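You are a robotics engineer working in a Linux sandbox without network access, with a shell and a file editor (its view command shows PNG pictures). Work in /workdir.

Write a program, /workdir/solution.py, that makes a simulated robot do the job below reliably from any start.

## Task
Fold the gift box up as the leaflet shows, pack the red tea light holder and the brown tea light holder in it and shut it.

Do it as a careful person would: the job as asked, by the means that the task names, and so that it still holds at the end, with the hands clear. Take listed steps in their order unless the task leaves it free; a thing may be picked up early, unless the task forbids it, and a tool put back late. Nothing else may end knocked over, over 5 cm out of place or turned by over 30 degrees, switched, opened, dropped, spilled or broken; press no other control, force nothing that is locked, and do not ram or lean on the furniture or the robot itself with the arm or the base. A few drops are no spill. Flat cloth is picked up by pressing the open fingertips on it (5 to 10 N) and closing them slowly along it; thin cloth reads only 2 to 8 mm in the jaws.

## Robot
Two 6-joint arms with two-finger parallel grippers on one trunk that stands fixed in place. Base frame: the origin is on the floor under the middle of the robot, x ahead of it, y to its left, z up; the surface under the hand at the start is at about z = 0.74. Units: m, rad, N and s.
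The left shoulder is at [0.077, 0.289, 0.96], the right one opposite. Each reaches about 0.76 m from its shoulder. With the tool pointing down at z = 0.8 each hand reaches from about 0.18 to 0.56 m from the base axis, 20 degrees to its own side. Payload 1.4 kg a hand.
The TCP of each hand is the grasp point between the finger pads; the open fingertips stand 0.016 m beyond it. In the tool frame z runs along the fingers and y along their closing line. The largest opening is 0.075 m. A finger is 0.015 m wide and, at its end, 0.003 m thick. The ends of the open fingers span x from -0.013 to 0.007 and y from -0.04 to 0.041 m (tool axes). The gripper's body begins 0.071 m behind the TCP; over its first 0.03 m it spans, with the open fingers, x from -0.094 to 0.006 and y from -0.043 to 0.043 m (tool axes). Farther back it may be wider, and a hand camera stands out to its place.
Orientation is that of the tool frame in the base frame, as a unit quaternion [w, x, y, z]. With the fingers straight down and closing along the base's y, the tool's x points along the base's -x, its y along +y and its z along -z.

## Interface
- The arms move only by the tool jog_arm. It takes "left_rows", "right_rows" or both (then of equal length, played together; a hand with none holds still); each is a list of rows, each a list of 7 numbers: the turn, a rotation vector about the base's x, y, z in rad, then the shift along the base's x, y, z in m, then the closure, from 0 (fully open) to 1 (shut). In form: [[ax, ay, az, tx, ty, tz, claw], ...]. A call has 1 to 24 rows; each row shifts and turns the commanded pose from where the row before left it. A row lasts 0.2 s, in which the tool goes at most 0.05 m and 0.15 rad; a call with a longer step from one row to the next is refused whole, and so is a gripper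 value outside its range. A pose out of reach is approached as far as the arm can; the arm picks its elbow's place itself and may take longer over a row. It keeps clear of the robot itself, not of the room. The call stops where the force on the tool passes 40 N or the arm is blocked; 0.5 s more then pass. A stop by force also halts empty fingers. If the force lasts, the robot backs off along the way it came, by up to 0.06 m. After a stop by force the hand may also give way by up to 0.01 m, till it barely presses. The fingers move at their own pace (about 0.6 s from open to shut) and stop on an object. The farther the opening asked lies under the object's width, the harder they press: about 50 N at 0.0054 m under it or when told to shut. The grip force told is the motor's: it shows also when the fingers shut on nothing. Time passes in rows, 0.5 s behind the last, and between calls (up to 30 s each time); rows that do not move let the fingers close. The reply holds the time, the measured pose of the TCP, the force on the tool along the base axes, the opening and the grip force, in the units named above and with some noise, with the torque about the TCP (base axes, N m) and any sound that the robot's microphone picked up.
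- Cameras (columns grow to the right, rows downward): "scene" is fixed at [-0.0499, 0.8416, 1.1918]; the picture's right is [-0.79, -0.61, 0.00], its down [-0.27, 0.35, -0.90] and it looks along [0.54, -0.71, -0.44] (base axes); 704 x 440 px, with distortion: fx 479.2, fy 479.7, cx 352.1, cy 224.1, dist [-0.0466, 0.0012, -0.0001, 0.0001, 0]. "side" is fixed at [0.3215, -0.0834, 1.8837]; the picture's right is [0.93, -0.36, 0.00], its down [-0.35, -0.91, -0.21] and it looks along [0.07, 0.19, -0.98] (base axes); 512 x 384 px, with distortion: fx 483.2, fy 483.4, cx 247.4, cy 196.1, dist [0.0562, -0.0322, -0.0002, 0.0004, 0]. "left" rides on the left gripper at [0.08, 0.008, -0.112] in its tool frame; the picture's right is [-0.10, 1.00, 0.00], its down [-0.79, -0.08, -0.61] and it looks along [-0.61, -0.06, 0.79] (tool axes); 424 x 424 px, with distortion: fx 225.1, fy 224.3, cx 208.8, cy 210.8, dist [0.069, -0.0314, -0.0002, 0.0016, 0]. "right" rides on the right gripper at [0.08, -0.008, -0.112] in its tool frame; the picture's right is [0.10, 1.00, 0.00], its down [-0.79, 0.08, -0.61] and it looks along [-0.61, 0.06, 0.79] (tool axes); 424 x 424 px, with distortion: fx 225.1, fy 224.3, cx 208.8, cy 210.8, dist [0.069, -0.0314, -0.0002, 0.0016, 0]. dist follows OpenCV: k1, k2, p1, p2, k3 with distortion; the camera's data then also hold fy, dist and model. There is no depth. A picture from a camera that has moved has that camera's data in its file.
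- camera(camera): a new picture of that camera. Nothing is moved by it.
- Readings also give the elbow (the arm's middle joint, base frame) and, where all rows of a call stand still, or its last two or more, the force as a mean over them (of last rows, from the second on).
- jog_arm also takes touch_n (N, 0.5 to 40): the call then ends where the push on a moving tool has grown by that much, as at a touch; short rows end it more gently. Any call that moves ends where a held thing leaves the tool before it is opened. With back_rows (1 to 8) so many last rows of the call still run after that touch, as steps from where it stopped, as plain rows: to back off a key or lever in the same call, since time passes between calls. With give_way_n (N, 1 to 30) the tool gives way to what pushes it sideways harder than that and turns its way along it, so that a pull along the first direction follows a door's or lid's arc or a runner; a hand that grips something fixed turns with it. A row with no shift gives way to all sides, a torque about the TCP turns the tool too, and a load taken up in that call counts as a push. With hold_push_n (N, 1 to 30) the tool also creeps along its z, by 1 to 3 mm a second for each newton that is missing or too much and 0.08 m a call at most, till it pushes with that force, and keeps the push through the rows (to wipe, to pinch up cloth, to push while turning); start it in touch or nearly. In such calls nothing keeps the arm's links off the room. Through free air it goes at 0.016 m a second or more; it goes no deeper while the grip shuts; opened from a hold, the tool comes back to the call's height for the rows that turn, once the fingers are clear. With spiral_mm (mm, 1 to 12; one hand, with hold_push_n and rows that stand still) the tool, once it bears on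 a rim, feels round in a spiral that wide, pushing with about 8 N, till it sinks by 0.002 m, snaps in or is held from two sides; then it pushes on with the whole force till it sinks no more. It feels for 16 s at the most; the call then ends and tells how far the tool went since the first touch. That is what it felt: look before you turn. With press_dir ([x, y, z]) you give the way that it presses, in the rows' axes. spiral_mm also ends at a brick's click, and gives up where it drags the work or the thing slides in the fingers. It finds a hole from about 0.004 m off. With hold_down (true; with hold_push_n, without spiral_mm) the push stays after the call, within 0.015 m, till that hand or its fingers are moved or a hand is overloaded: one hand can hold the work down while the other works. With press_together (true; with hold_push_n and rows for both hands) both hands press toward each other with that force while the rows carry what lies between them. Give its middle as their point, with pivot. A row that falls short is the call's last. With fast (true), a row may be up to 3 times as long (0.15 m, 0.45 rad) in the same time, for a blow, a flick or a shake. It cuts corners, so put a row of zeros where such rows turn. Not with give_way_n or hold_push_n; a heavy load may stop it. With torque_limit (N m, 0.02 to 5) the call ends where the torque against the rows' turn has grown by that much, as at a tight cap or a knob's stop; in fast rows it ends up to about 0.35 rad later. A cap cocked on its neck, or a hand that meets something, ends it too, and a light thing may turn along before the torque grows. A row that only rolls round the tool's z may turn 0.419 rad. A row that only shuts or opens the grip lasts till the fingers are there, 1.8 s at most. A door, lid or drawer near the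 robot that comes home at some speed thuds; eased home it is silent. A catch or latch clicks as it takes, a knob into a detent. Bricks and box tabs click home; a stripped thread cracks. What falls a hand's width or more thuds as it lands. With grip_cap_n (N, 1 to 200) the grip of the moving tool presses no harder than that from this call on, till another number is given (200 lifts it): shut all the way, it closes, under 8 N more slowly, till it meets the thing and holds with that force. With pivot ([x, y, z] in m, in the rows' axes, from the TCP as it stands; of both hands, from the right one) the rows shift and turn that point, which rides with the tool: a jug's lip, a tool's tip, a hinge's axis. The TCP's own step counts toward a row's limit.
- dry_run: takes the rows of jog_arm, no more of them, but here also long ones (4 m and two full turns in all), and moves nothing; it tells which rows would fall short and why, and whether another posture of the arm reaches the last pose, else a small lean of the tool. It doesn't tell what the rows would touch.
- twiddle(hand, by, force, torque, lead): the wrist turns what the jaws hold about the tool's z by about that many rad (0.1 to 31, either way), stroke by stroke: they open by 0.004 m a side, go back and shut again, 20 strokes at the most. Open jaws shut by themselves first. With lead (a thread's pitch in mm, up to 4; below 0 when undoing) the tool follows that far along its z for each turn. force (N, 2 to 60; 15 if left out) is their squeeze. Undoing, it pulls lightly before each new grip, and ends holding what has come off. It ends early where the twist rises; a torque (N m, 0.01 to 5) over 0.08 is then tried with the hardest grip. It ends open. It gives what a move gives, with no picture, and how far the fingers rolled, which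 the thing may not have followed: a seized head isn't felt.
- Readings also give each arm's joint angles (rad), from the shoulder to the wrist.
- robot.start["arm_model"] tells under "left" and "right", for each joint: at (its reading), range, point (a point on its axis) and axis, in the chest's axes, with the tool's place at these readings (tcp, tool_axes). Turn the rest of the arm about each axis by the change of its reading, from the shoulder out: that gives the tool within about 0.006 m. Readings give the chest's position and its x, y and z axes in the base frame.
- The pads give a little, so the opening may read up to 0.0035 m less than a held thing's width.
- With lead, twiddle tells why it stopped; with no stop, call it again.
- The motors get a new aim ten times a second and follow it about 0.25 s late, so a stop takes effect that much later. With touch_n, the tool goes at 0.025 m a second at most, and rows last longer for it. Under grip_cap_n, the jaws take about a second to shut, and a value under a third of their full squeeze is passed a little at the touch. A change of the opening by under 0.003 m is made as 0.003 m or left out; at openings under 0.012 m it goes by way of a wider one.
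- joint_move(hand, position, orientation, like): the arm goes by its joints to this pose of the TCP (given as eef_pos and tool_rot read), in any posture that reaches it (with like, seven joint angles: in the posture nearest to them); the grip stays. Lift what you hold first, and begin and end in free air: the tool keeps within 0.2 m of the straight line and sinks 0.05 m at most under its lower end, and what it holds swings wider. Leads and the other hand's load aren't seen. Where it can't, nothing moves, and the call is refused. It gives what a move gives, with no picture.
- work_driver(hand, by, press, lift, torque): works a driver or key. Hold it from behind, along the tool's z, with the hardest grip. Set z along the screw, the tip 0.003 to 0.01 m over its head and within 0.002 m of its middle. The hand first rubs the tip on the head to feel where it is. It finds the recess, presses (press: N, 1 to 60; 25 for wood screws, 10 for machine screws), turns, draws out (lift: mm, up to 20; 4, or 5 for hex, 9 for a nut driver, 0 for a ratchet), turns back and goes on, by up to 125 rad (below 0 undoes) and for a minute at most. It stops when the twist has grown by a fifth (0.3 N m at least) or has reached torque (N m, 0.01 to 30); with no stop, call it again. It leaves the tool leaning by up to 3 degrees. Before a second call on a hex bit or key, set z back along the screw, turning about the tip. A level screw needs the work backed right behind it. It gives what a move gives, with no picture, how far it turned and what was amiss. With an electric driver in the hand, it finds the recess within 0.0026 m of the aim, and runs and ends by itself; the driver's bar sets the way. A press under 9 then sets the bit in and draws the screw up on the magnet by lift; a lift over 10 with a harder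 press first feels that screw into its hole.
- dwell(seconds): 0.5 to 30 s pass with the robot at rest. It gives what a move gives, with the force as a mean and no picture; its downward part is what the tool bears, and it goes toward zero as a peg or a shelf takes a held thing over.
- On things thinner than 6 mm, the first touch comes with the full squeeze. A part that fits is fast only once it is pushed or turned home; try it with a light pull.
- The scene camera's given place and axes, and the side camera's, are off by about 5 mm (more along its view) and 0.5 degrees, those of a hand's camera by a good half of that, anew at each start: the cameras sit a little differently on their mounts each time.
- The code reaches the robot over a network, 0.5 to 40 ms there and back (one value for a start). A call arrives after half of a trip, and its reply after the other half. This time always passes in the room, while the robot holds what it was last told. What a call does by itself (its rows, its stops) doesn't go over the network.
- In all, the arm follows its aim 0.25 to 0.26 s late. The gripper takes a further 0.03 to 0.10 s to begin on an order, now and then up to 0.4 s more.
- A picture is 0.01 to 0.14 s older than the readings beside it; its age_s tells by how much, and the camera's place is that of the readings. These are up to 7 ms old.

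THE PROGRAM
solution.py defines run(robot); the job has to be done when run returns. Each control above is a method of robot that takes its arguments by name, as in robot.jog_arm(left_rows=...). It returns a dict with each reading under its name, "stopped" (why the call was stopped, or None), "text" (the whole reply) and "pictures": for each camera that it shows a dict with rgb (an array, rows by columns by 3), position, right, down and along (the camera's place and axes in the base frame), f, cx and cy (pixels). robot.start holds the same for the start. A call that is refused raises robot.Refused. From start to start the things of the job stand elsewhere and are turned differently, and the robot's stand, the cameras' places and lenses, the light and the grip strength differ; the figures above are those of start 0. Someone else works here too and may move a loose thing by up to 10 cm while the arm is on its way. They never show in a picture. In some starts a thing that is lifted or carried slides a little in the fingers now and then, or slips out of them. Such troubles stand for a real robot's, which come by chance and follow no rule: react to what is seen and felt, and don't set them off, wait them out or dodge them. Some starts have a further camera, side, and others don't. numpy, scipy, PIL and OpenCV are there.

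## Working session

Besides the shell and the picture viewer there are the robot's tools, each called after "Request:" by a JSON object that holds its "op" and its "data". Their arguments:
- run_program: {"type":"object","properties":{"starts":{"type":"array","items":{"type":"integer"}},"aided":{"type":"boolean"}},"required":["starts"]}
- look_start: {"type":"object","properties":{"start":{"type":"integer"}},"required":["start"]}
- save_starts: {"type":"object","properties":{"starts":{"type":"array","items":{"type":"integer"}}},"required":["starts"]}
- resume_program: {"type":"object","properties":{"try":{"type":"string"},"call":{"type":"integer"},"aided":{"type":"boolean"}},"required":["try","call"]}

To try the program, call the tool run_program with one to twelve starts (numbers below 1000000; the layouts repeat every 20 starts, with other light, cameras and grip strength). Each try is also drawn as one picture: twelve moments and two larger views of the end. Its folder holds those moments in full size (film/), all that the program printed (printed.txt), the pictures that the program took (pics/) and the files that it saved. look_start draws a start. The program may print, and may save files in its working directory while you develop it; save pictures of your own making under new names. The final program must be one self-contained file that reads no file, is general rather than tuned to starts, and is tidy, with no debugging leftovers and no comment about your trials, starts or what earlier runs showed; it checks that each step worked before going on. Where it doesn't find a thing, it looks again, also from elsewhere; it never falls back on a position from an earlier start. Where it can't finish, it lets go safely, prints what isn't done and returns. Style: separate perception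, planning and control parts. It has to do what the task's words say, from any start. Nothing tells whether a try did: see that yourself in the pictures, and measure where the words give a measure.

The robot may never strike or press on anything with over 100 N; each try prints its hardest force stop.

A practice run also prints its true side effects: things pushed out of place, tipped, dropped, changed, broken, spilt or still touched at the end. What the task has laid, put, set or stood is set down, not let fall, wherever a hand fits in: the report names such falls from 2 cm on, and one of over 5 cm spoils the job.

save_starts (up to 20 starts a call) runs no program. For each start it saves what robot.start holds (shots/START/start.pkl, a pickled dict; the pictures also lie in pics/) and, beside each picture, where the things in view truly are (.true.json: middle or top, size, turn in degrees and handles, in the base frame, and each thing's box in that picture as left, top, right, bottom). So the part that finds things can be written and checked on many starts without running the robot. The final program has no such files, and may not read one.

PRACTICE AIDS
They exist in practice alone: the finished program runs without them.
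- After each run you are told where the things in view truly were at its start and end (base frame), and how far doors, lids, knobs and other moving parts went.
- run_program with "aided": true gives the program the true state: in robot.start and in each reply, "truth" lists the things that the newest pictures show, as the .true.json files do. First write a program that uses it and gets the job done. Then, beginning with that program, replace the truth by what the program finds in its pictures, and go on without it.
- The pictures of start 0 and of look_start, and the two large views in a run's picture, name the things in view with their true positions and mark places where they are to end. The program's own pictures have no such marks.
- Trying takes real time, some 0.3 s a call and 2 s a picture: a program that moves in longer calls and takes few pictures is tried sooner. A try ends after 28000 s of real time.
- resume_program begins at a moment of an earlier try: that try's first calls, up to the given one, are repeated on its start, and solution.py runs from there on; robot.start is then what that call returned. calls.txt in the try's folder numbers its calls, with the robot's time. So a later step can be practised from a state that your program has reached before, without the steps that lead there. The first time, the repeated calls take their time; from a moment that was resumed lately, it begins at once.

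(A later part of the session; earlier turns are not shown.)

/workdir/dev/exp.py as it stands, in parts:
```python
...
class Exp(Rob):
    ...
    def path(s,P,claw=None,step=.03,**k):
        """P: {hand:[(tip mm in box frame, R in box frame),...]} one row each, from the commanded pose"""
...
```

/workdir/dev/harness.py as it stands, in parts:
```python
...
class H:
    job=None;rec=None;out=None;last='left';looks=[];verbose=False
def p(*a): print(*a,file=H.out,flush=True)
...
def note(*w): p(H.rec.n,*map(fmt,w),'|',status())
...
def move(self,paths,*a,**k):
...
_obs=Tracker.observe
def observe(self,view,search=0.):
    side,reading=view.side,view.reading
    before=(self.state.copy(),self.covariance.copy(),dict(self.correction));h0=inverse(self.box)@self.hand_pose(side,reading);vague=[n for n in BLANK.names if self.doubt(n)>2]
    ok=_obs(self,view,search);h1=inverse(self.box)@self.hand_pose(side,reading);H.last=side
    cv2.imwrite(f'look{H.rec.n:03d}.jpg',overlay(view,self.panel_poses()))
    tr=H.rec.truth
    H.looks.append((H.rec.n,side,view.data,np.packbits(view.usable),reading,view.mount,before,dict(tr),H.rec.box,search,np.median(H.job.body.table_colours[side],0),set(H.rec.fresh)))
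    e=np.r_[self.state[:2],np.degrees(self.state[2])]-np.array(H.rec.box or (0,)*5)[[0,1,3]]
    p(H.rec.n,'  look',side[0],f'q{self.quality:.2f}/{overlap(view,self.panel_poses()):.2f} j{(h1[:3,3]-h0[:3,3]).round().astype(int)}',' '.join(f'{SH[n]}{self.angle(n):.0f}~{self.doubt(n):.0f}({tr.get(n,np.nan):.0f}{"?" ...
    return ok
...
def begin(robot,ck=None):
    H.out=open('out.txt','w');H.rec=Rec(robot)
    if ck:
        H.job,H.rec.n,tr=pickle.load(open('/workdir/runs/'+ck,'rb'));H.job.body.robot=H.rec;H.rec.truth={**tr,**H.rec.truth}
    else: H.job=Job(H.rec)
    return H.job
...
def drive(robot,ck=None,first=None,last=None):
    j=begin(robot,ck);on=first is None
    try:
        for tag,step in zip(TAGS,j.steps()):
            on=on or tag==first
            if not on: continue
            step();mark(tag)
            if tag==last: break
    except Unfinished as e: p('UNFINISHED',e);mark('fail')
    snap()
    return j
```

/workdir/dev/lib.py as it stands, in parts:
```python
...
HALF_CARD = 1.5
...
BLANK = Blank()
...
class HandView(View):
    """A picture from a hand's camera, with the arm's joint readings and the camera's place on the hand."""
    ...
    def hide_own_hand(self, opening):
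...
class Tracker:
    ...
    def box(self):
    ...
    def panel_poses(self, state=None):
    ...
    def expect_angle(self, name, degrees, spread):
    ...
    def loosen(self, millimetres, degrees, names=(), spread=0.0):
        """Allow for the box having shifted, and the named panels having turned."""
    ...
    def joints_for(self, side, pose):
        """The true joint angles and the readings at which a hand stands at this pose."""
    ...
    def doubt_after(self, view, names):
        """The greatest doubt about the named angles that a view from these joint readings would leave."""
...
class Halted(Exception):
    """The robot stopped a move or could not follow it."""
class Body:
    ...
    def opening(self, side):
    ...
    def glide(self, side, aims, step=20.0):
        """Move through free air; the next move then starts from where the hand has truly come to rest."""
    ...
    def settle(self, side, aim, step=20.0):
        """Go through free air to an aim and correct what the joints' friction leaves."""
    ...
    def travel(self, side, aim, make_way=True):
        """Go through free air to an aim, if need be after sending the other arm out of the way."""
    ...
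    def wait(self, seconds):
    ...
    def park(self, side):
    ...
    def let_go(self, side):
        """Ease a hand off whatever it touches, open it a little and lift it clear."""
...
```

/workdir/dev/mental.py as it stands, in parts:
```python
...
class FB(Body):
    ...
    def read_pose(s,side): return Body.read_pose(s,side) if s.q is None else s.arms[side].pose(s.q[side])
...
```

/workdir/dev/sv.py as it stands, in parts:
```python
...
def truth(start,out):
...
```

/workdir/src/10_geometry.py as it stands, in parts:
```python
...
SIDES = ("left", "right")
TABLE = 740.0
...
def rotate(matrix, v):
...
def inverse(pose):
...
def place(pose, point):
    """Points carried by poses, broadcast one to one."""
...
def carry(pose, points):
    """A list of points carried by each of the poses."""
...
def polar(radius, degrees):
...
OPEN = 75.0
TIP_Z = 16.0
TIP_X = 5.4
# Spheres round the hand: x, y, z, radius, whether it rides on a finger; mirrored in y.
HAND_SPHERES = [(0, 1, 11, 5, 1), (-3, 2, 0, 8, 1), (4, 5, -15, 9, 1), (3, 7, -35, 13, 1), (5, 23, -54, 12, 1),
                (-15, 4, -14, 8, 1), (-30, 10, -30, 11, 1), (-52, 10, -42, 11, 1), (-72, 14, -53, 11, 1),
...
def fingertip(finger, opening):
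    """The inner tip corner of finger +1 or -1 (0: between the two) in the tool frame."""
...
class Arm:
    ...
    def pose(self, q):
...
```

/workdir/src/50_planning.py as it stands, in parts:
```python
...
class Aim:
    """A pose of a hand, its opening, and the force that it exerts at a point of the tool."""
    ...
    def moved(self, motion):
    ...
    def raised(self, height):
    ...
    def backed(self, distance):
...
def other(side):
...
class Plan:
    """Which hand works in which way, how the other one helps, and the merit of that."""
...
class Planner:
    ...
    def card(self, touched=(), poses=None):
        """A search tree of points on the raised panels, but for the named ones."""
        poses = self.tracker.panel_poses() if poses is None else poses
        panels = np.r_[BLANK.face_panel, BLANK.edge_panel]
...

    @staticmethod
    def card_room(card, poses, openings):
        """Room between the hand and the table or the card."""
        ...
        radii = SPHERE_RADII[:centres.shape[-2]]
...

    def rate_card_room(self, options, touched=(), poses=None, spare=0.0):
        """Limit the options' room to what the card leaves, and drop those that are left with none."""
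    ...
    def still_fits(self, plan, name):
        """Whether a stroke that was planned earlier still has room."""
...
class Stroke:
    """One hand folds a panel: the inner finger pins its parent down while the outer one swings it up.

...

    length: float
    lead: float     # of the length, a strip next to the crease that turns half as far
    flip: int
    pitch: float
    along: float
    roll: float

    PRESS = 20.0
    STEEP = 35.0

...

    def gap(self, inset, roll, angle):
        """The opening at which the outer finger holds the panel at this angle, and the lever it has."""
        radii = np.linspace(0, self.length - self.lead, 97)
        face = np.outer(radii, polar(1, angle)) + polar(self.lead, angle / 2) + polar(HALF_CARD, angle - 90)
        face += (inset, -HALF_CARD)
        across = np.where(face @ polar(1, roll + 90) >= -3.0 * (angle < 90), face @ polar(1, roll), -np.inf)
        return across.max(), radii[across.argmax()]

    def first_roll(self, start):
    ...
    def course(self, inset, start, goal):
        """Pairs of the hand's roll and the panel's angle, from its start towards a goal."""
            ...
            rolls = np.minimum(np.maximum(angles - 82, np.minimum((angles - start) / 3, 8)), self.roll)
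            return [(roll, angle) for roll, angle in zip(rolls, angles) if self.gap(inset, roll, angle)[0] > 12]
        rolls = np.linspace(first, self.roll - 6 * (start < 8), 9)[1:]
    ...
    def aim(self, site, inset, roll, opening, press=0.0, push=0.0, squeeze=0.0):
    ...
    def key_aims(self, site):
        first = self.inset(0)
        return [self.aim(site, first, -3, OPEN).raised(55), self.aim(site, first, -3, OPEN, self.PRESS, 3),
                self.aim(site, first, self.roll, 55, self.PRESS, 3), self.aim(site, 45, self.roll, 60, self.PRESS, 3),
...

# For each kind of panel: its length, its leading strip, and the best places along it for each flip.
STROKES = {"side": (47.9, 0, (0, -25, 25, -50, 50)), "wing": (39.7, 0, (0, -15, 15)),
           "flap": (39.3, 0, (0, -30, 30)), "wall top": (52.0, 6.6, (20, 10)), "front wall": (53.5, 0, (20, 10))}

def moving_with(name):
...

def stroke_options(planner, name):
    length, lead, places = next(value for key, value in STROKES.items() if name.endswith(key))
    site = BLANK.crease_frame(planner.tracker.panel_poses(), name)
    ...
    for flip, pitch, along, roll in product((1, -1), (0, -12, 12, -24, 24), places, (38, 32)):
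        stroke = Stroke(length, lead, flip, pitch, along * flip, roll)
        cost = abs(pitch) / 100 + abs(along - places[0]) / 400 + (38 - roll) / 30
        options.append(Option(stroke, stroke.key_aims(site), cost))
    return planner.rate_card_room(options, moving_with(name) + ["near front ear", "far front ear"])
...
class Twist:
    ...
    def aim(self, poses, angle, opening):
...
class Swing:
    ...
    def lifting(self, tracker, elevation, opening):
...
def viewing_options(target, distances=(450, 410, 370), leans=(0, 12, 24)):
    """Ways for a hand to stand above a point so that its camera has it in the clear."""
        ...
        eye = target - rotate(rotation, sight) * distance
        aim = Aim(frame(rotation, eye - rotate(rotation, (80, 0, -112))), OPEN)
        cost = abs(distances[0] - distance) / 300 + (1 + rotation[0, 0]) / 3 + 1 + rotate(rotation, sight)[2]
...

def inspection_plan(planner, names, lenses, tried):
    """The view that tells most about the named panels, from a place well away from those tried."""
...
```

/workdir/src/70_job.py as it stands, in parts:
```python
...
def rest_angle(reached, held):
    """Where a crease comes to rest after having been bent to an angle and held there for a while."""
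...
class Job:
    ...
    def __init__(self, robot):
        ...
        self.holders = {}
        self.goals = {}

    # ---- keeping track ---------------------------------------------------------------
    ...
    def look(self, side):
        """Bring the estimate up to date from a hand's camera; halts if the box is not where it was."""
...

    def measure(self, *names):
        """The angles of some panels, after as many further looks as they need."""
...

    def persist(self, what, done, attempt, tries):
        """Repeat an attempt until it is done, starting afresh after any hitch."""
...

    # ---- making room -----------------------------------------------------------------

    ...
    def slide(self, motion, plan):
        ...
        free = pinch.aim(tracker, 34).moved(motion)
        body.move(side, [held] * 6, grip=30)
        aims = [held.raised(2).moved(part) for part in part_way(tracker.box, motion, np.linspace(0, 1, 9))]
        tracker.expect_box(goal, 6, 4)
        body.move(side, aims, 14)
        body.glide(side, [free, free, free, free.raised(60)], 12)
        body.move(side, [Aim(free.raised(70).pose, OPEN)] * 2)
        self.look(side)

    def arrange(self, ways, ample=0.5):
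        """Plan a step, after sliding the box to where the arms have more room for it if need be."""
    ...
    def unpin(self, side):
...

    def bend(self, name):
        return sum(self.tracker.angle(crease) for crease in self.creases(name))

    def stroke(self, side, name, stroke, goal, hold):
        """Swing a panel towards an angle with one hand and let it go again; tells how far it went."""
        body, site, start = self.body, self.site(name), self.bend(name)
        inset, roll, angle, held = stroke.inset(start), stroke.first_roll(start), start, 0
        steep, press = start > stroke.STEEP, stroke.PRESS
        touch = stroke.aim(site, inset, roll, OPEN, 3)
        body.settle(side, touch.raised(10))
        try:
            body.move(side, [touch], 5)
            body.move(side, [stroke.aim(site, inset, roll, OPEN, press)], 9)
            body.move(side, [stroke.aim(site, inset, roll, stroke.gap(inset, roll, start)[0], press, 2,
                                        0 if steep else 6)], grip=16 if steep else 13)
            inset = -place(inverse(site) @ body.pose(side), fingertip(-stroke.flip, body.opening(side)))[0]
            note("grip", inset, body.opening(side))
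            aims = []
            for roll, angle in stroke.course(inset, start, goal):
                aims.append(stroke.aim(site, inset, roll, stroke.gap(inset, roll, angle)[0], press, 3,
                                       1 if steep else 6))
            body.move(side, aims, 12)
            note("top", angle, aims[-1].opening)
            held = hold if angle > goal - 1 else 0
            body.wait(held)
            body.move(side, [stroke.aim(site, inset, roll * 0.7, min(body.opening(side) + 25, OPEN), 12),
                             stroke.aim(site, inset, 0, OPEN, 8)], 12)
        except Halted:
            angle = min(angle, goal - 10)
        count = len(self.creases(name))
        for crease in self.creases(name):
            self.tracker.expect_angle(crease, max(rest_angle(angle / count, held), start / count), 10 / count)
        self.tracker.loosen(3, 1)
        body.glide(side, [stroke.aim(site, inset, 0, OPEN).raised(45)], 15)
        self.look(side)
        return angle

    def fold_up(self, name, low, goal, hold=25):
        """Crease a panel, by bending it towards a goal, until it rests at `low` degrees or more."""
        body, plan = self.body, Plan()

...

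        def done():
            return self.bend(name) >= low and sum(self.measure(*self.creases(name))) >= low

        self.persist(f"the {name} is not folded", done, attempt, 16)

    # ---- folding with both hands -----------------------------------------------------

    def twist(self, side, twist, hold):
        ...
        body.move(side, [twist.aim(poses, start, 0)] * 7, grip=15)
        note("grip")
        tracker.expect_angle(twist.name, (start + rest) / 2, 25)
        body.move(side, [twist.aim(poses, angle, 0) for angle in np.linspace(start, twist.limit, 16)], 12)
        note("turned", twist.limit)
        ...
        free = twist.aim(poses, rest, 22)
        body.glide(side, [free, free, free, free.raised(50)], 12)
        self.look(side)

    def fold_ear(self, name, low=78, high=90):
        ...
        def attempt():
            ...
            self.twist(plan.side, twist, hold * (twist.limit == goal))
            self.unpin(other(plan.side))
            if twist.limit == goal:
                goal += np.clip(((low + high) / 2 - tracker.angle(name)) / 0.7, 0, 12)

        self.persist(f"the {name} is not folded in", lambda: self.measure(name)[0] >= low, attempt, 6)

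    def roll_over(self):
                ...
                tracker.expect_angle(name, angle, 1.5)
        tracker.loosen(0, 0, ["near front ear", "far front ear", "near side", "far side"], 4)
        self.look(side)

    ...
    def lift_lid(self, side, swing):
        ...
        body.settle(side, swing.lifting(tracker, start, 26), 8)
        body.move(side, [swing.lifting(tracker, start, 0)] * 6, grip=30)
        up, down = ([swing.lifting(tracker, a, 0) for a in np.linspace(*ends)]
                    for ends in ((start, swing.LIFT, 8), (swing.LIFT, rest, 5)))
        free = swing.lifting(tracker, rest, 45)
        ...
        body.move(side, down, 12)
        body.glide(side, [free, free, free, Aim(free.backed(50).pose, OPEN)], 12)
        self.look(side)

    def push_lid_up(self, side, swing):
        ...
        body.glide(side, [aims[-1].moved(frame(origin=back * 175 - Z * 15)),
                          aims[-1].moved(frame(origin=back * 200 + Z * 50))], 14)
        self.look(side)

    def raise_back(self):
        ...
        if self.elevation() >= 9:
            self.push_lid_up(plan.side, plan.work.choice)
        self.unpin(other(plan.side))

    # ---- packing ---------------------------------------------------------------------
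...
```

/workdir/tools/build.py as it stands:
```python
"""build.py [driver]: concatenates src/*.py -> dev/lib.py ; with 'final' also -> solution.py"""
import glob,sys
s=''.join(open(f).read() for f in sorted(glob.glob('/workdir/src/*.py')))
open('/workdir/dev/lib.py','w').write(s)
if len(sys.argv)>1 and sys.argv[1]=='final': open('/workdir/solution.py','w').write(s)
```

```bash
cd /workdir && cp -r src src_050 && python3 - <<'E'
def sub(f,a,b,n=1):
    s=open(f).read();assert s.count(a)>=1,(f,a);s=s.replace(a,b) if n==0 else s.replace(a,b,n);open(f,'w').write(s)
P='src/50_planning.py';J='src/70_job.py'
# stroke: no lead strip, press as a field
sub(P,"""    length: float
    lead: float     # of the length, a strip next to the crease that turns half as far
    flip: int
    pitch: float
    along: float
    roll: float

    PRESS = 20.0
""","""    length: float
    flip: int
    pitch: float
    along: float
    roll: float
    press: float

""")
sub(P,"""        radii = np.linspace(0, self.length - self.lead, 97)
        face = np.outer(radii, polar(1, angle)) + polar(self.lead, angle / 2) + polar(HALF_CARD, angle - 90)
        face += (inset, -HALF_CARD)
        across = np.where(face @ polar(1, roll + 90) >= -3.0 * (angle < 90), face @ polar(1, roll), -np.inf)
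        return across.max(), radii[across.argmax()]""","""        face = np.linspace((0, 0), polar(self.length, angle), 97) + polar(HALF_CARD, angle - 90) + (inset, -HALF_CARD)
        return np.where(face @ polar(1, roll + 90) >= -3.0 * (angle < 90), face @ polar(1, roll), -np.inf).max()""")
sub(P,"holds the panel at this angle, and the lever it has.","holds the panel at this angle.")
sub(P,"self.gap(inset, roll, angle)[0] > 12","self.gap(inset, roll, angle) > 12")
sub(P,"self.PRESS","self.press",0)
sub(P,'''# For each kind of panel: its length, its leading strip, and the best places along it for each flip.
STROKES = {"side": (47.9, 0, (0, -25, 25, -50, 50)), "wing": (39.7, 0, (0, -15, 15)),
           "flap": (39.3, 0, (0, -30, 30)), "wall top": (52.0, 6.6, (20, 10)), "front wall": (53.5, 0, (20, 10))}''','''# For each kind of panel: its length, and the places along it for the jaws, best first.
STROKES = {"side": (47.9, (0, -25, 25, -50, 50)), "wing": (39.7, (0, -15, 15)), "flap": (39.3, (0, -30, 30)),
           "wall top": (52.0, (20, 10)), "front wall": (50.5, (20, 10))}''')
sub(P,'''def stroke_options(planner, name):
    length, lead, places =''','''def stroke_options(planner, name, setbacks=()):
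    """Ways to stroke a panel; after setbacks they press less, and those that met with them count for less."""
    length, places =''')
sub(P,"""        stroke = Stroke(length, lead, flip, pitch, along * flip, roll)
        cost = abs(pitch) / 100 + abs(along - places[0]) / 400 + (38 - roll) / 30
""","""        stroke = Stroke(length, flip, pitch, along * flip, roll, max(20 - 1.5 * len(setbacks), 15))
        cost = abs(pitch) / 100 + abs(along - places[0]) / 400 + (38 - roll) / 30
        cost += sum(0.07 + 0.07 * (failed.pitch == pitch) for failed in setbacks if failed.flip == flip)
""")
s=open(P).read();i=s.index('def inspection_plan')
s=s[:i]+'''def inspection_plan(planner, names, lenses, hands, tried):
    """The view that tells most about the named panels, near to where the hands are and unlike those tried."""
    tracker, poses, best = planner.tracker, planner.tracker.panel_poses(), Plan()
    chosen = np.isin(BLANK.edge_panel, [BLANK.index[name] for name in names])
    target = (2 * place(poses[BLANK.edge_panel], BLANK.edge_point)[chosen].mean(0) + poses[0, :3, 3]) / 3
    options = [option for option in viewing_options(target, (270, 330), (0, 18, 32))
               if option.aims[0].pose[2, 3] > TABLE + 105]
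    options = planner.rate_card_room(options, spare=2)
    places = np.array([option.aims[0].pose for option in options])
    eyes = place(places, CAMERA)
    alike = sum(np.maximum(1 - np.linalg.norm(eyes - eye, axis=1) / 160, 0) for eye in tried)
    for side in SIDES:
        effort = np.linalg.norm(carry(places - hands[side], [(0, 0, 0), (200, 0, 0)]), axis=-1).sum(1) / 1500
        merits = planner.merits(side, options) + [option.cost * 0.8 for option in options] - effort - 3 * alike
        for k in np.argsort(-merits)[:60:3]:
            if merits[k] - 0.4 > best.merit:
                view = lenses[side]
                view.reading = tracker.joints_for(side, places[k])[1]
                merit = merits[k] - 0.7 * tracker.doubt_after(view, names)
                best = max(best, Plan(merit, side, options[k]), key=lambda plan: plan.merit)
    return best
'''
s=s.replace("rotate(rotation, (80, 0, -112))","rotate(rotation, CAMERA)")
open(P,'w').write(s)
sub('src/10_geometry.py',"TIP_X = 5.4\n","TIP_X = 5.4\nCAMERA = np.array([80.0, 0.0, -112.0])\n")
s=open(J).read()
a=s.index('    def measure(self');b=s.index('    def persist(')
s=s[:a]+'''    def inspect(self, *names):
        """Look at some panels from a place that suits them."""
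        body = self.body
        plan = inspection_plan(self.planner, names, body.lenses, {side: body.pose(side) for side in SIDES}, self.eyes)
        if plan.side is None:
            raise Halted("no place to look from")
        body.park(other(plan.side))
        body.travel(plan.side, plan.work.aims[0])
        self.eyes.append(place(plan.work.aims[0].pose, CAMERA))
        self.look(plan.side)

    def review(self, *names):
        """Take a first look at panels that have just been moved."""
        self.eyes = []
        self.inspect(*names)

    def measure(self, *names):
        """The angles of some panels, as two or more different views show them."""
        while len(self.eyes) < 2 + (max(map(self.tracker.doubt, names)) > 1.5):
            self.inspect(*names)
        return [self.tracker.angle(name) for name in names]

'''+s[b:]
s=s.replace("        self.goals = {}\n","        self.eyes = []\n")
a=s.index('    @staticmethod\n    def creases');b=s.index('    # ---- folding with both')
s=s[:a]+'''    def bend(self, name):
        return self.tracker.angle(name) + self.tracker.angle("inner wall") * (name == "wall top")

    def stroke(self, side, name, stroke, goal, hold):
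        """Swing a panel towards an angle with one hand and let it go again; tells how far it went, if it did."""
        body, tracker, site, start = self.body, self.tracker, self.site(name), self.bend(name)
        inset, roll, angle, held = stroke.inset(start), stroke.first_roll(start), start, 0
        steep, press = start > stroke.STEEP, stroke.press
        touch = stroke.aim(site, inset, roll, OPEN, 3)
        body.settle(side, touch.raised(10))
        try:
            body.move(side, [touch], 5)
            body.move(side, [stroke.aim(site, inset, roll, OPEN, press)], 9)
            body.move(side, [stroke.aim(site, inset, roll, stroke.gap(inset, roll, start), press, 2,
                                        0 if steep else 6)], grip=16 if steep else 13)
            inset = -place(inverse(site) @ body.pose(side), fingertip(-stroke.flip, body.opening(side)))[0]
            note("grip", inset, body.opening(side))
            aims = []
            for roll, angle in stroke.course(inset, start, goal):
                aims.append(stroke.aim(site, inset, roll, stroke.gap(inset, roll, angle), press, 3, 1 if steep else 6))
            body.move(side, aims, 12)
            note("top", angle, aims[-1].opening)
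            held = hold if angle > goal - 1 else 0
            body.wait(held)
            body.move(side, [stroke.aim(site, inset, roll * 0.7, min(body.opening(side) + 25, OPEN), 12),
                             stroke.aim(site, inset, 0, OPEN, 8)], 12)
            body.glide(side, [stroke.aim(site, inset, 0, OPEN).raised(45)], 15)
            halted = False
        except Halted:
            body.let_go(side)
            halted = True
        tracker.expect_angle(name, max(rest_angle(angle, held), start) - start + tracker.angle(name), 10)
        tracker.loosen(4 + 8 * halted, 1.5 + 2 * halted, ["inner wall"] * (name in ("wall top", "front wall")), 2)
        tracker.loosen(0, 0, moving_with(name)[1:] * (angle > 110), 7)
        self.review(name)
        return None if halted else angle

    def fold_up(self, name, low, goal, hold=25):
        """Crease a panel, by bending it towards a goal, until it rests at `low` degrees or more."""
        body, plan, setbacks = self.body, Plan(), []

        def attempt():
            nonlocal goal, plan
            if plan.side is None or not self.planner.still_fits(plan, name):
                plan = self.arrange(lambda: (stroke_options(self.planner, name, setbacks), None))
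            body.park(other(plan.side))
            body.travel(plan.side, plan.work.choice.key_aims(self.site(name))[0])
            self.look(plan.side)
            start = self.bend(name)
            reached = self.stroke(plan.side, name, plan.work.choice, *((goal, hold) if start > 48 else (min(goal, 125), 0)))
            if reached and reached > goal - 1:
                goal += np.clip((low + 3 - self.bend(name)) / 0.7, 0, 12)
            elif self.bend(name) < start + 3:
                setbacks.append(plan.work.choice)
                plan = Plan()

        def done():
            return self.bend(name) >= low - 3 and self.measure(name) and self.bend(name) >= low

        self.persist(f"the {name} is not folded", done, attempt, 20)

'''+s[b:]
s=s.replace('''        note("grip")
        tracker.expect_angle(twist''','''        note("grip")
        self.check_grip(side)
        tracker.expect_angle(twist''')
s=s.replace('''        body.glide(side, [free, free, free, free.raised(50)], 12)
        self.look(side)
''','''        body.glide(side, [free, free, free, free.raised(50)], 12)
''')
s=s.replace('''            self.unpin(other(plan.side))
            if twist.limit''','''            self.unpin(other(plan.side))
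            self.review(name)
            if twist.limit''')
s=s.replace('''        self.persist(f"the {name} is not folded in", lambda: self.measure(name)[0] >= low, attempt, 6)''','''        def done():
            return tracker.angle(name) >= low - 3 and self.measure(name)[0] >= low

        self.persist(f"the {name} is not folded in", done, attempt, 6)''')
s=s.replace('''        body.move(side, [held] * 6, grip=30)
''','''        body.move(side, [held] * 6, grip=30)
        self.check_grip(side)
''')
s=s.replace('''        body.move(side, [Aim(free.raised(70).pose, OPEN)] * 2)
        self.look(side)
''','''        self.review("floor")
''')
s=s.replace('''    # ---- making room''','''    def check_grip(self, side):
        if not 1.2 < self.body.opening(side) < 14:
            raise Halted("the jaws missed the card")

    # ---- making room''')
s=s.replace('''"near side", "far side"], 4)
        self.look(side)''','''"near side", "far side"], 4)
        self.review("front wall", "inner wall")''')
s=s.replace('''Aim(free.backed(50).pose, OPEN)], 12)
        self.look(side)''','''Aim(free.backed(50).pose, OPEN)], 12)
        self.look(side)''')
s=s.replace('''back * 200 + Z * 50))], 14)
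        self.look(side)''','''back * 200 + Z * 50))], 14)''')
s=s.replace('''            self.push_lid_up(plan.side, plan.work.choice)
        self.unpin(other(plan.side))''','''            self.push_lid_up(plan.side, plan.work.choice)
        self.unpin(other(plan.side))
        self.review("back wall", "lid")''')
s=s.replace('''        tracker.loosen(3, 1)
        self.look(plan.side)''','''        tracker.loosen(3, 1)
        self.review("lid")''')
s=s.replace('''        body.move(side, [swing.lifting(tracker, start, 0)] * 6, grip=30)
''','''        body.move(side, [swing.lifting(tracker, start, 0)] * 6, grip=30)
        self.check_grip(side)
''')
open(J,'w').write(s)
Hh='dev/harness.py'
sub(Hh,"    ok=_obs(self,view,search);","""    if H.cheat:
        for n,v in H.rec.fresh.items(): self.expect_angle(n,v,.5)
        if H.rec.box and np.hypot(*(self.state[:2]-H.rec.box[:2]))>28: search=max(search,50)
    ok=_obs(self,view,search);""")
sub(Hh,"verbose=False","verbose=False;cheat=False")
sub(Hh,"H.job.body.robot=H.rec;","H.job.body.robot=H.rec;H.job.__dict__.setdefault('eyes',[]);")
E
cat > solution.py <<'E'
import sys;sys.path.insert(0,'/workdir/dev')
from harness import *
@guarded
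def run(robot):
    H.cheat=True
    j=begin(robot,'050_start31/ck406.pkl')
    for n,v in H.rec.truth.items(): j.tracker.expect_angle(n,v,1)
    drive(robot,j,'F','P')
E
python3 - <<'E'
s=open('/workdir/dev/harness.py').read()
s=s.replace("j=begin(robot,ck);on","j=ck if isinstance(ck,Job) else begin(robot,ck);on")
open('/workdir/dev/harness.py','w').write(s)
E
python3 tools/build.py && grep -n "PRESS\|creases\|\.lead\b" src/*.py
```

```text
src/50_planning.py:101:        return true, reading + self.tracker.arms[side].lead(true, place(poses, [aim.point for aim in aims]), forces)
```

Request:
{"op": "resume_program", "data": {"try": "050_start31", "call": 406, "aided": true}}

```text
start 31: the program ran to its end; ended at 803 s after 9 calls; force stops 5, the hardest at 40 N; side effects: none; picture: runs/053_start31/film.png
truly, at the start (base frame, m): gift box middle [0.389, 0.175, 0.741], turned 4.0 degrees; tea light holder middle [0.292, -0.126, 0.749], turned 93.0 degrees; gift box inside top [0.389, 0.177, 0.743], turned 4.0 degrees; tea light holder middle [0.441, -0.125, 0.749], turned 115.0 degrees; gift box left side middle [0.279, 0.168, 0.741], turned to 0.0 degrees (shut 90.0, open 0.0); gift box back wall middle [0.382, 0.281, 0.741], turned to -0.0 degrees (shut 90.0, open 0.0); gift box front wall middle [0.397, 0.07, 0.741], turned to -0.0 degrees (shut 90.0, open 0.0); maple band middle [0.325, -0.243, 0.746], turned -90.0 degrees; gift box left back ear middle [0.272, 0.273, 0.741], turned to 0.0 degrees (shut 90.0, open 0.0); gift box left front ear middle [0.286, 0.06, 0.741], turned to -0.0 degrees (shut 90.0, open 0.0); gift box wall top middle [0.399, 0.042, 0.741], turned to -0.0 degrees (shut 90.0, open 0.0); gift box right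 side middle [0.5, 0.183, 0.741], turned to 0.0 degrees (shut 90.0, open 0.0); gift box inner wall middle [0.4, 0.016, 0.741], turned to 0.0 degrees (shut 90.0, open 0.0); mill head middle [0.435, -0.243, 0.759], turned -90.0 degrees; gift box right back ear middle [0.492, 0.288, 0.741], turned to 0.0 degrees (shut 90.0, open 0.0); gift box right front ear middle [0.507, 0.076, 0.741], turned to -0.0 degrees (shut 90.0, open 0.0)
truly, at the end (base frame, m): gift box middle [0.397, 0.215, 0.742], turned -11.0 degrees; tea light holder middle [0.292, -0.126, 0.749], turned 93.0 degrees; gift box inside top [0.397, 0.217, 0.743], turned -11.0 degrees; tea light holder middle [0.441, -0.125, 0.749], turned 115.0 degrees; gift box inner wall middle [0.374, 0.1, 0.786], turned to 5.9 degrees (shut 90.0, open 0.0); gift box wall top middle [0.372, 0.091, 0.76], turned to 85.3 degrees (shut 90.0, open 0.0); gift box left front ear middle [0.321, 0.147, 0.769], turned to 83.8 degrees (shut 90.0, open 0.0); gift box front wall middle [0.376, 0.112, 0.749], turned to 18.3 degrees (shut 90.0, open 0.0); gift box right front ear middle [0.439, 0.123, 0.768], turned to 83.4 degrees (shut 90.0, open 0.0); gift box left side middle [0.309, 0.233, 0.766], turned to 83.2 degrees (shut 90.0, open 0.0); gift box right side middle [0.483, 0.198, 0.766], turned to 85.2 degrees (shut 90.0, open 0.0); gift box left back ear middle [0.351, 0.307, 0.768], turned to 82.9 degrees (shut 90.0, open 0.0); gift box right back ear middle [0.473, 0.283, 0.768], turned to 82.6 degrees (shut 90.0, open 0.0); gift box back wall middle [0.417, 0.319, 0.741], turned to -0.0 degrees (shut 90.0, open 0.0); mill collar middle [0.355, -0.338, 0.748], turned -90.0 degrees; gift box leaflet middle [0.629, 0.222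, 0.887], turned -88.0 degrees
truly, parts that move: gift box left side turns from 90 (shut) to 0 (open) degrees: 0 at the start, 0 to 140.8 on the way, 83.2 at the end; gift box back wall turns from 90 (shut) to 0 (open) degrees: -0 at the start, -2.3 to 0.7 on the way, -0 at the end; gift box front wall turns from 90 (shut) to 0 (open) degrees: -0 at the start, -0.9 to 44.2 on the way, 18.3 at the end; gift box left back ear turns from 90 (shut) to 0 (open) degrees: 0 at the start, -13.1 to 140.4 on the way, 82.9 at the end; gift box left front ear turns from 90 (shut) to 0 (open) degrees: -0 at the start, -13.1 to 140.8 on the way, 83.8 at the end; gift box wall top turns from 90 (shut) to 0 (open) degrees: -0 at the start, -0.1 to 142.3 on the way, 85.3 at the end; gift box right side turns from 90 (shut) to 0 (open) degrees: 0 at the start, 0 to 92 on the way, 85.2 at the end; gift box inner wall turns from 90 (shut) to 0 (open) degrees: 0 at the start, 0 to 17.3 on the way, 5.9 at the end
```

```bash
cd /workdir && W=140 tools/l $(ls runs | tail -1) | sed 's/L8[0-9]? \?//; s/[LR][BF]8[0-9]?\? \?//g' | head -120
```

```text
406 plan left 0.9 Stroke(length=50.5, -1, p-12, a-20, r38, press=20.0) None | l [-17.3 -146.4 124.4] F[0 0 0] f3 w75 | L83 T85 R85
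408 look l q0.89/0.96 j[-1 5 -2] err [-9 0 0]
412 grip 11.2 66.4 | l [-21.3 -70.3 1.2] F[2 3 -21] f23 w66 | L83 T89 R85 I6 
413 top 41.9 52.7 | l [-21.7 -69.2 2. ] F[2 2 -21] f22 w59 | L83 F44 T95 R85 I6 
Traceback (most recent call last):
 File "/workdir/dev/harness.py", line 67, in run
 try: f(robot)
 ~^^^^^^^
 File "solution.py", line 8, in run
 drive(robot,j,'F','P')
 ~~~~~^^^^^^^^^^^^^^^^^
 File "/workdir/dev/harness.py", line 87, in drive
 step();mark(tag)
 ~~~~^^
 File "/workdir/dev/lib.py", line 2225, in <lambda>
 yield lambda: self.fold_up("front wall", 28, 88)
 ~~~~~~~~~~~~^^^^^^^^^^^^^^^^^^^^^^
 File "/workdir/dev/lib.py", line 1936, in fold_up
 self.persist(f"the {name} is not folded", done, attempt, 20)
 ~~~~~~~~~~~~^^^^^^^^^^^^^^^^^^^^^^^^^^^^^^^^^^^^^^^^^^^^^^^^
 File "/workdir/dev/lib.py", line 1809, in persist
 attempt()
 ~~~~~~~^^
 File "/workdir/dev/lib.py", line 1926, in attempt
 reached = self.stroke(plan.side, name, plan.work.choice, *((goal, hold) if start > 48 else (min(goal, 125), 0)))
 File "/workdir/dev/lib.py", line 1910, in stroke
 tracker.loosen(0, 0, moving_with(name)[1:] * (angle > 110), 7)
 ~~~~~~~~~~~~~~~~~~~~~~^~~~~~~~~~~~~~~
TypeError: can't multiply sequence by non-int of type 'numpy.bool'

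wall 7 clock 802.6 n 415
```

```bash
cd /workdir && python3 - <<'E'
J='src/70_job.py';s=open(J).read()
s=s.replace('''        tracker.loosen(4 + 8 * halted, 1.5 + 2 * halted, ["inner wall"] * (name in ("wall top", "front wall")), 2)
        tracker.loosen(0, 0, moving_with(name)[1:] * (angle > 110), 7)
''','''        tracker.loosen(4 + 8 * halted, 1.5 + 2 * halted, moving_with(name)[1:], 7 if angle > 110 and "side" in name else 1.5)
''')
open(J,'w').write(s)
E
python3 tools/build.py; cat dev/mental.py | cut -c1-220
```

```text
"""kinematic walk through the whole job on the 20 layouts (no physics)"""
import sys,glob,json,pickle,time,traceback; sys.path.insert(0,'/workdir/dev')
import lib; from lib import *
np.set_printoptions(precision=0,suppress=True,linewidth=200)
def layout(n):
    T={}
    for f in glob.glob(f'/workdir/shots/{n}/pics/*.true.json'):
        for t in json.load(open(f))['things']:
            if 'centre' in t: T[t['name'],tuple(t['centre'])]=t
    T=list(T.values());g=lambda k:[np.array(t['centre'])*1000 for t in T if t['name']==k]
    box=[t for t in T if t['name']=='gift box'][0]
    ref={'mill head':(335,-193),'maple band':(225,-193),'mill collar':(255,-288),'mill knob':(355,-288),'mill foot':(405,-408)}
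    d=[g(k)[0][:2]-v for k,v in ref.items() if g(k)]
    return box,g('tea light holder'),(d[0].round() if d else None),g('gift box leaflet')
LOG=[]
class FB(Body):
    def __init__(s,robot):
        s.q=None;super().__init__(robot);s.q={k:s.arms[k].solve(Body.read_pose(s,k)) for k in SIDES};s.w=dict(s.wanted_opening);s.bad=set()
    def read_pose(s,side): return Body.read_pose(s,side) if s.q is None else s.arms[side].pose(s.q[side])
    def reading(s,side): return s.q[side]
    def opening(s,side): return s.w[side]
    def wait(s,t): pass
    def view(s,side): return None
    def move_together(s,paths,step=8,grip=None):
        who=[f.name for f in traceback.extract_stack() if f.name not in('move','glide','settle','move_together','servo')][-1]
        for side,aims in paths.items():
            tr,cm=s.planner.joints(side,aims);arm=s.arms[side];w=np.array([a.opening for a in aims])
            if np.isnan(cm).any(): LOG.append(f'!reach:{who}');raise Halted('reach')
            o=other(side);oc=s.arms[o].solve(s.command[o])
            for tag,v in (('lim',arm.margin(cm).min()*100),('guard',body_clearance(arm.spheres(cm,w)).min()),('room',(s.planner.room.clearance(arm.spheres(tr,w))-SPHERE_RADII).min()),
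                          ('arms',arm_clearance(arm.spheres(cm,w),s.arms[o].spheres(oc,s.w[o])).min())):
                if v<0 and (tag,who) not in s.bad: s.bad.add((tag,who));LOG.append(f'!{tag}{v:.0f}:{who}')
            s.q[side]=tr[-1];s.command[side]=arm.pose(cm[-1]);s.wanted_opening[side]=w[-1];s.w[side]=56 if w[-1]==40 else w[-1]
        s.clicks+=who=='roll_over'
class FJ(Job):
    def look(s,side):
        s.tracker.covariance=np.eye(36)*1e-6
    def find_box(s): pass
    def find_holder(s,c): pass
    def spot_holder(s,*a): return True
    def stroke(s,side,name,stroke,goal,hold):
        a=Job.stroke(s,side,name,stroke,goal,hold)
        if s.bend(name)<40 and name!='front wall': s.tracker.expect_angle(name,s.tracker.angle(name)+12,1)
        if name=='front wall': s.tracker.expect_angle(name,s.tracker.angle(name)+8,1)
        if name=='wall top':
            b=s.bend(name);s.tracker.expect_angle(name,b*1.1,1);s.tracker.expect_angle('inner wall',0,1)
        s.look(side);return a
def note(*w):
    if w[0]=='plan': LOG.append(f'{w[1][0]}{w[2]:.1f}')
    if w[0]=='slide': LOG.append(f'[{w[1][0]}>{w[3][0]:.0f},{w[3][1]:.0f},{w[4]:.0f}]')
    if w[0]=='carry': LOG.append(f'<{w[1][0]}{w[2]:.1f} p{w[3].pitch} {"box" if w[4].foot[2]>741 else w[4].foot[:2]}>')
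    if w[0]=='HITCH': LOG.append(f'HITCH({w[1]})')
lib.note=note;lib.both=lambda *a:0;lib.Body=FB
EXTRA=json.load(open('/workdir/dev/extra.json'))
def make(n):
    class R: start=pickle.load(open(f'/workdir/shots/{n}/start.pkl','rb'))
    j=FJ(R);box,hs,d,leaf=layout(n);e=EXTRA.get(str(n),{})
    d=np.array(e['d']) if 'd' in e else d;hs=hs+[np.r_[h,0] for h in e.get('h',[])]
    j.tracker.expect_box(frame(spin(Z,box['yaw']),np.array(box['centre'])*1000),1,1);r=j.room;r.front=132+d[0]
    ly=leaf[0][1] if leaf else box['centre'][1]*1000+60
    foot=np.where((abs(r.y-ly)<215)|(r.y<-190+d[1]),468+d[0],610+d[0]);h=r._bank(foot)
    for x,y,rad,hh in [(335,-193,28,65),(225,-193,33,35),(255,-288,28,50),(355,-288,12,30),(405,-408,35,150)]+[(290,642+60*k,20,130) for k in range(4)]+[(195,677+60*k,18,60) for k in range(4)]+[(400,700,65,50)]:
        h=np.maximum(h,r._round(np.array([x,y])+d,rad)*hh)
    r.heights=h;j.holders={c:Holder(c,np.r_[p[:2],TABLE],1) for c,p in zip(('red','brown'),hs)};r.furnish(list(j.holders.values()));j.look(0)
    return j
def walk(n):
    LOG.clear();t=time.time()
    try:
        j=make(n);j.survey=lambda:0
        for tag,step in zip('- S S E E E E T F R W W P B H H D x x'.split(),j.steps()): LOG.append(tag+':');step()
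    except Unfinished as e: LOG.append('UNFINISHED '+str(e))
    except Exception: LOG.append(traceback.format_exc()[-500:])
    return f'{n} ({time.time()-t:.0f}s) '+' '.join(LOG[1:]).replace(': ',':')
if __name__=='__main__':
    if sys.argv[1]=='list':
        for n in range(20):
            b,h,d,l=layout(n);print(n,[x[:2] for x in h],d,[x[:2] for x in l])
    else:
        from multiprocessing import Pool
        for o in Pool(2).imap(walk,range(20) if sys.argv[1]=='all' else map(int,sys.argv[1:])): print(o,flush=True)
```

```bash
cd /workdir && python3 - <<'E'
s=open('dev/mental.py').read()
s=s.replace("s.bad=set()\n","""s.bad=set()
        for k in SIDES:
            v=HandView(robot.start['pictures'][k],k,s.q[k],s.read_pose(k));v.hide_own_hand(75);s.lenses[k]=v
""",1).replace("def opening(s,side): return s.w[side]","def opening(s,side): return max(s.w[side],2.5)")
open('dev/mental.py','w').write(s)
E
export OMP_NUM_THREADS=1 OPENBLAS_NUM_THREADS=1; python3 dev/mental.py 11 15
```

```text
11 (42s) S:l1.0 S:l0.6 E:l0.7 E:[l>330,131,0] r0.8 E:l0.9 E:l0.9 T:[l>384,131,0] l0.9 F:l0.9 R:[l>384,98,0] r0.7 W:l1.0 W:l0.9 P:l0.9 B:l0.4 H:<l1.0 p0 box> H:<l0.8 p-27 box> D:l1.0
15 (48s) S:l0.9 S:[l>384,32,30] l1.0 E:r0.8 E:[l>348,32,30] r0.8 E:[l>294,32,-15] l0.9 E:l0.9 T:[l>366,32,-15] l0.9 F:l0.9 R:r0.7 W:l0.8 W:l0.8 P:l0.9 B:[l>384,-34,-0] l0.4 H:<r1.0 p0 box> H:<r1.0 p0 box> D:l1.0
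```

Request:
{"op": "resume_program", "data": {"try": "050_start31", "call": 406, "aided": true}}

```text
start 31: the program ran to its end; ended at 1066 s after 149 calls; force stops 0; side effects: none; picture: runs/054_start31/film.png
truly, at the start (base frame, m): gift box middle [0.389, 0.175, 0.741], turned 4.0 degrees; tea light holder middle [0.292, -0.126, 0.749], turned 93.0 degrees; gift box inside top [0.389, 0.177, 0.743], turned 4.0 degrees; tea light holder middle [0.441, -0.125, 0.749], turned 115.0 degrees; gift box left side middle [0.279, 0.168, 0.741], turned to 0.0 degrees (shut 90.0, open 0.0); gift box back wall middle [0.382, 0.281, 0.741], turned to -0.0 degrees (shut 90.0, open 0.0); gift box front wall middle [0.397, 0.07, 0.741], turned to -0.0 degrees (shut 90.0, open 0.0); maple band middle [0.325, -0.243, 0.746], turned -90.0 degrees; gift box left back ear middle [0.272, 0.273, 0.741], turned to 0.0 degrees (shut 90.0, open 0.0); gift box left front ear middle [0.286, 0.06, 0.741], turned to -0.0 degrees (shut 90.0, open 0.0); gift box wall top middle [0.399, 0.042, 0.741], turned to -0.0 degrees (shut 90.0, open 0.0); gift box right side middle [0.5, 0.183, 0.741], turned to 0.0 degrees (shut 90.0, open 0.0); gift box inner wall middle [0.4, 0.016, 0.741], turned to 0.0 degrees (shut 90.0, open 0.0); mill head middle [0.435, -0.243, 0.759], turned -90.0 degrees; gift box right back ear middle [0.492, 0.288, 0.741], turned to 0.0 degrees (shut 90.0, open 0.0); gift box right front ear middle [0.507, 0.076, 0.741], turned to -0.0 degrees (shut 90.0, open 0.0)
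truly, at the end (base frame, m): gift box middle [0.323, 0.112, 0.741], turned -1.0 degrees; tea light holder middle [0.292, -0.126, 0.749], turned 93.0 degrees; gift box inside top [0.323, 0.114, 0.743], turned -1.0 degrees; tea light holder middle [0.441, -0.125, 0.749], turned 115.0 degrees; gift box inner wall middle [0.321, -0.008, 0.792], turned to 3.6 degrees (shut 90.0, open 0.0); gift box left front ear middle [0.261, 0.032, 0.769], turned to 83.9 degrees (shut 90.0, open 0.0); gift box wall top middle [0.321, -0.012, 0.765], turned to 70.9 degrees (shut 90.0, open 0.0); gift box front wall middle [0.322, 0.009, 0.752], turned to 25.1 degrees (shut 90.0, open 0.0); gift box right front ear middle [0.384, 0.023, 0.769], turned to 69.3 degrees (shut 90.0, open 0.0); gift box left side middle [0.234, 0.114, 0.765], turned to 81.7 degrees (shut 90.0, open 0.0); gift box right side middle [0.413, 0.111, 0.765], turned to 82.6 degrees (shut 90.0, open 0.0); turned tree middle [0.295, 0.627, 0.765], turned -90.0 degrees; pyramid post middle [0.39, 0.592, 0.8], turned -90.0 degrees; gift box left back ear middle [0.261, 0.195, 0.769], turned to 82.8 degrees (shut 90.0, open 0.0); gift box lid flap middle [0.329, 0.414, 0.742], turned to 0.0 degrees (shut 90.0, open 0.0); pyramid post middle [0.39, 0.652, 0.8], turned -90.0 degrees
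truly, parts that move: gift box left side turns from 90 (shut) to 0 (open) degrees: 0 at the start, 0 to 89.6 on the way, 81.7 at the end; gift box back wall turns from 90 (shut) to 0 (open) degrees: -0 at the start, -0.1 to 0.2 on the way, 0 at the end; gift box front wall turns from 90 (shut) to 0 (open) degrees: -0 at the start, -0 to 75.2 on the way, 25.1 at the end; gift box left back ear turns from 90 (shut) to 0 (open) degrees: 0 at the start, 0 to 83 on the way, 82.8 at the end; gift box left front ear turns from 90 (shut) to 0 (open) degrees: -0 at the start, -0 to 92.4 on the way, 83.9 at the end; gift box wall top turns from 90 (shut) to 0 (open) degrees: -0 at the start, -0 to 95 on the way, 70.9 at the end; gift box right side turns from 90 (shut) to 0 (open) degrees: 0 at the start, 0 to 90.5 on the way, 82.6 at the end; gift box inner wall turns from 90 (shut) to 0 (open) degrees: 0 at the start, 0 to 6.1 on the way, 3.6 at the end
```

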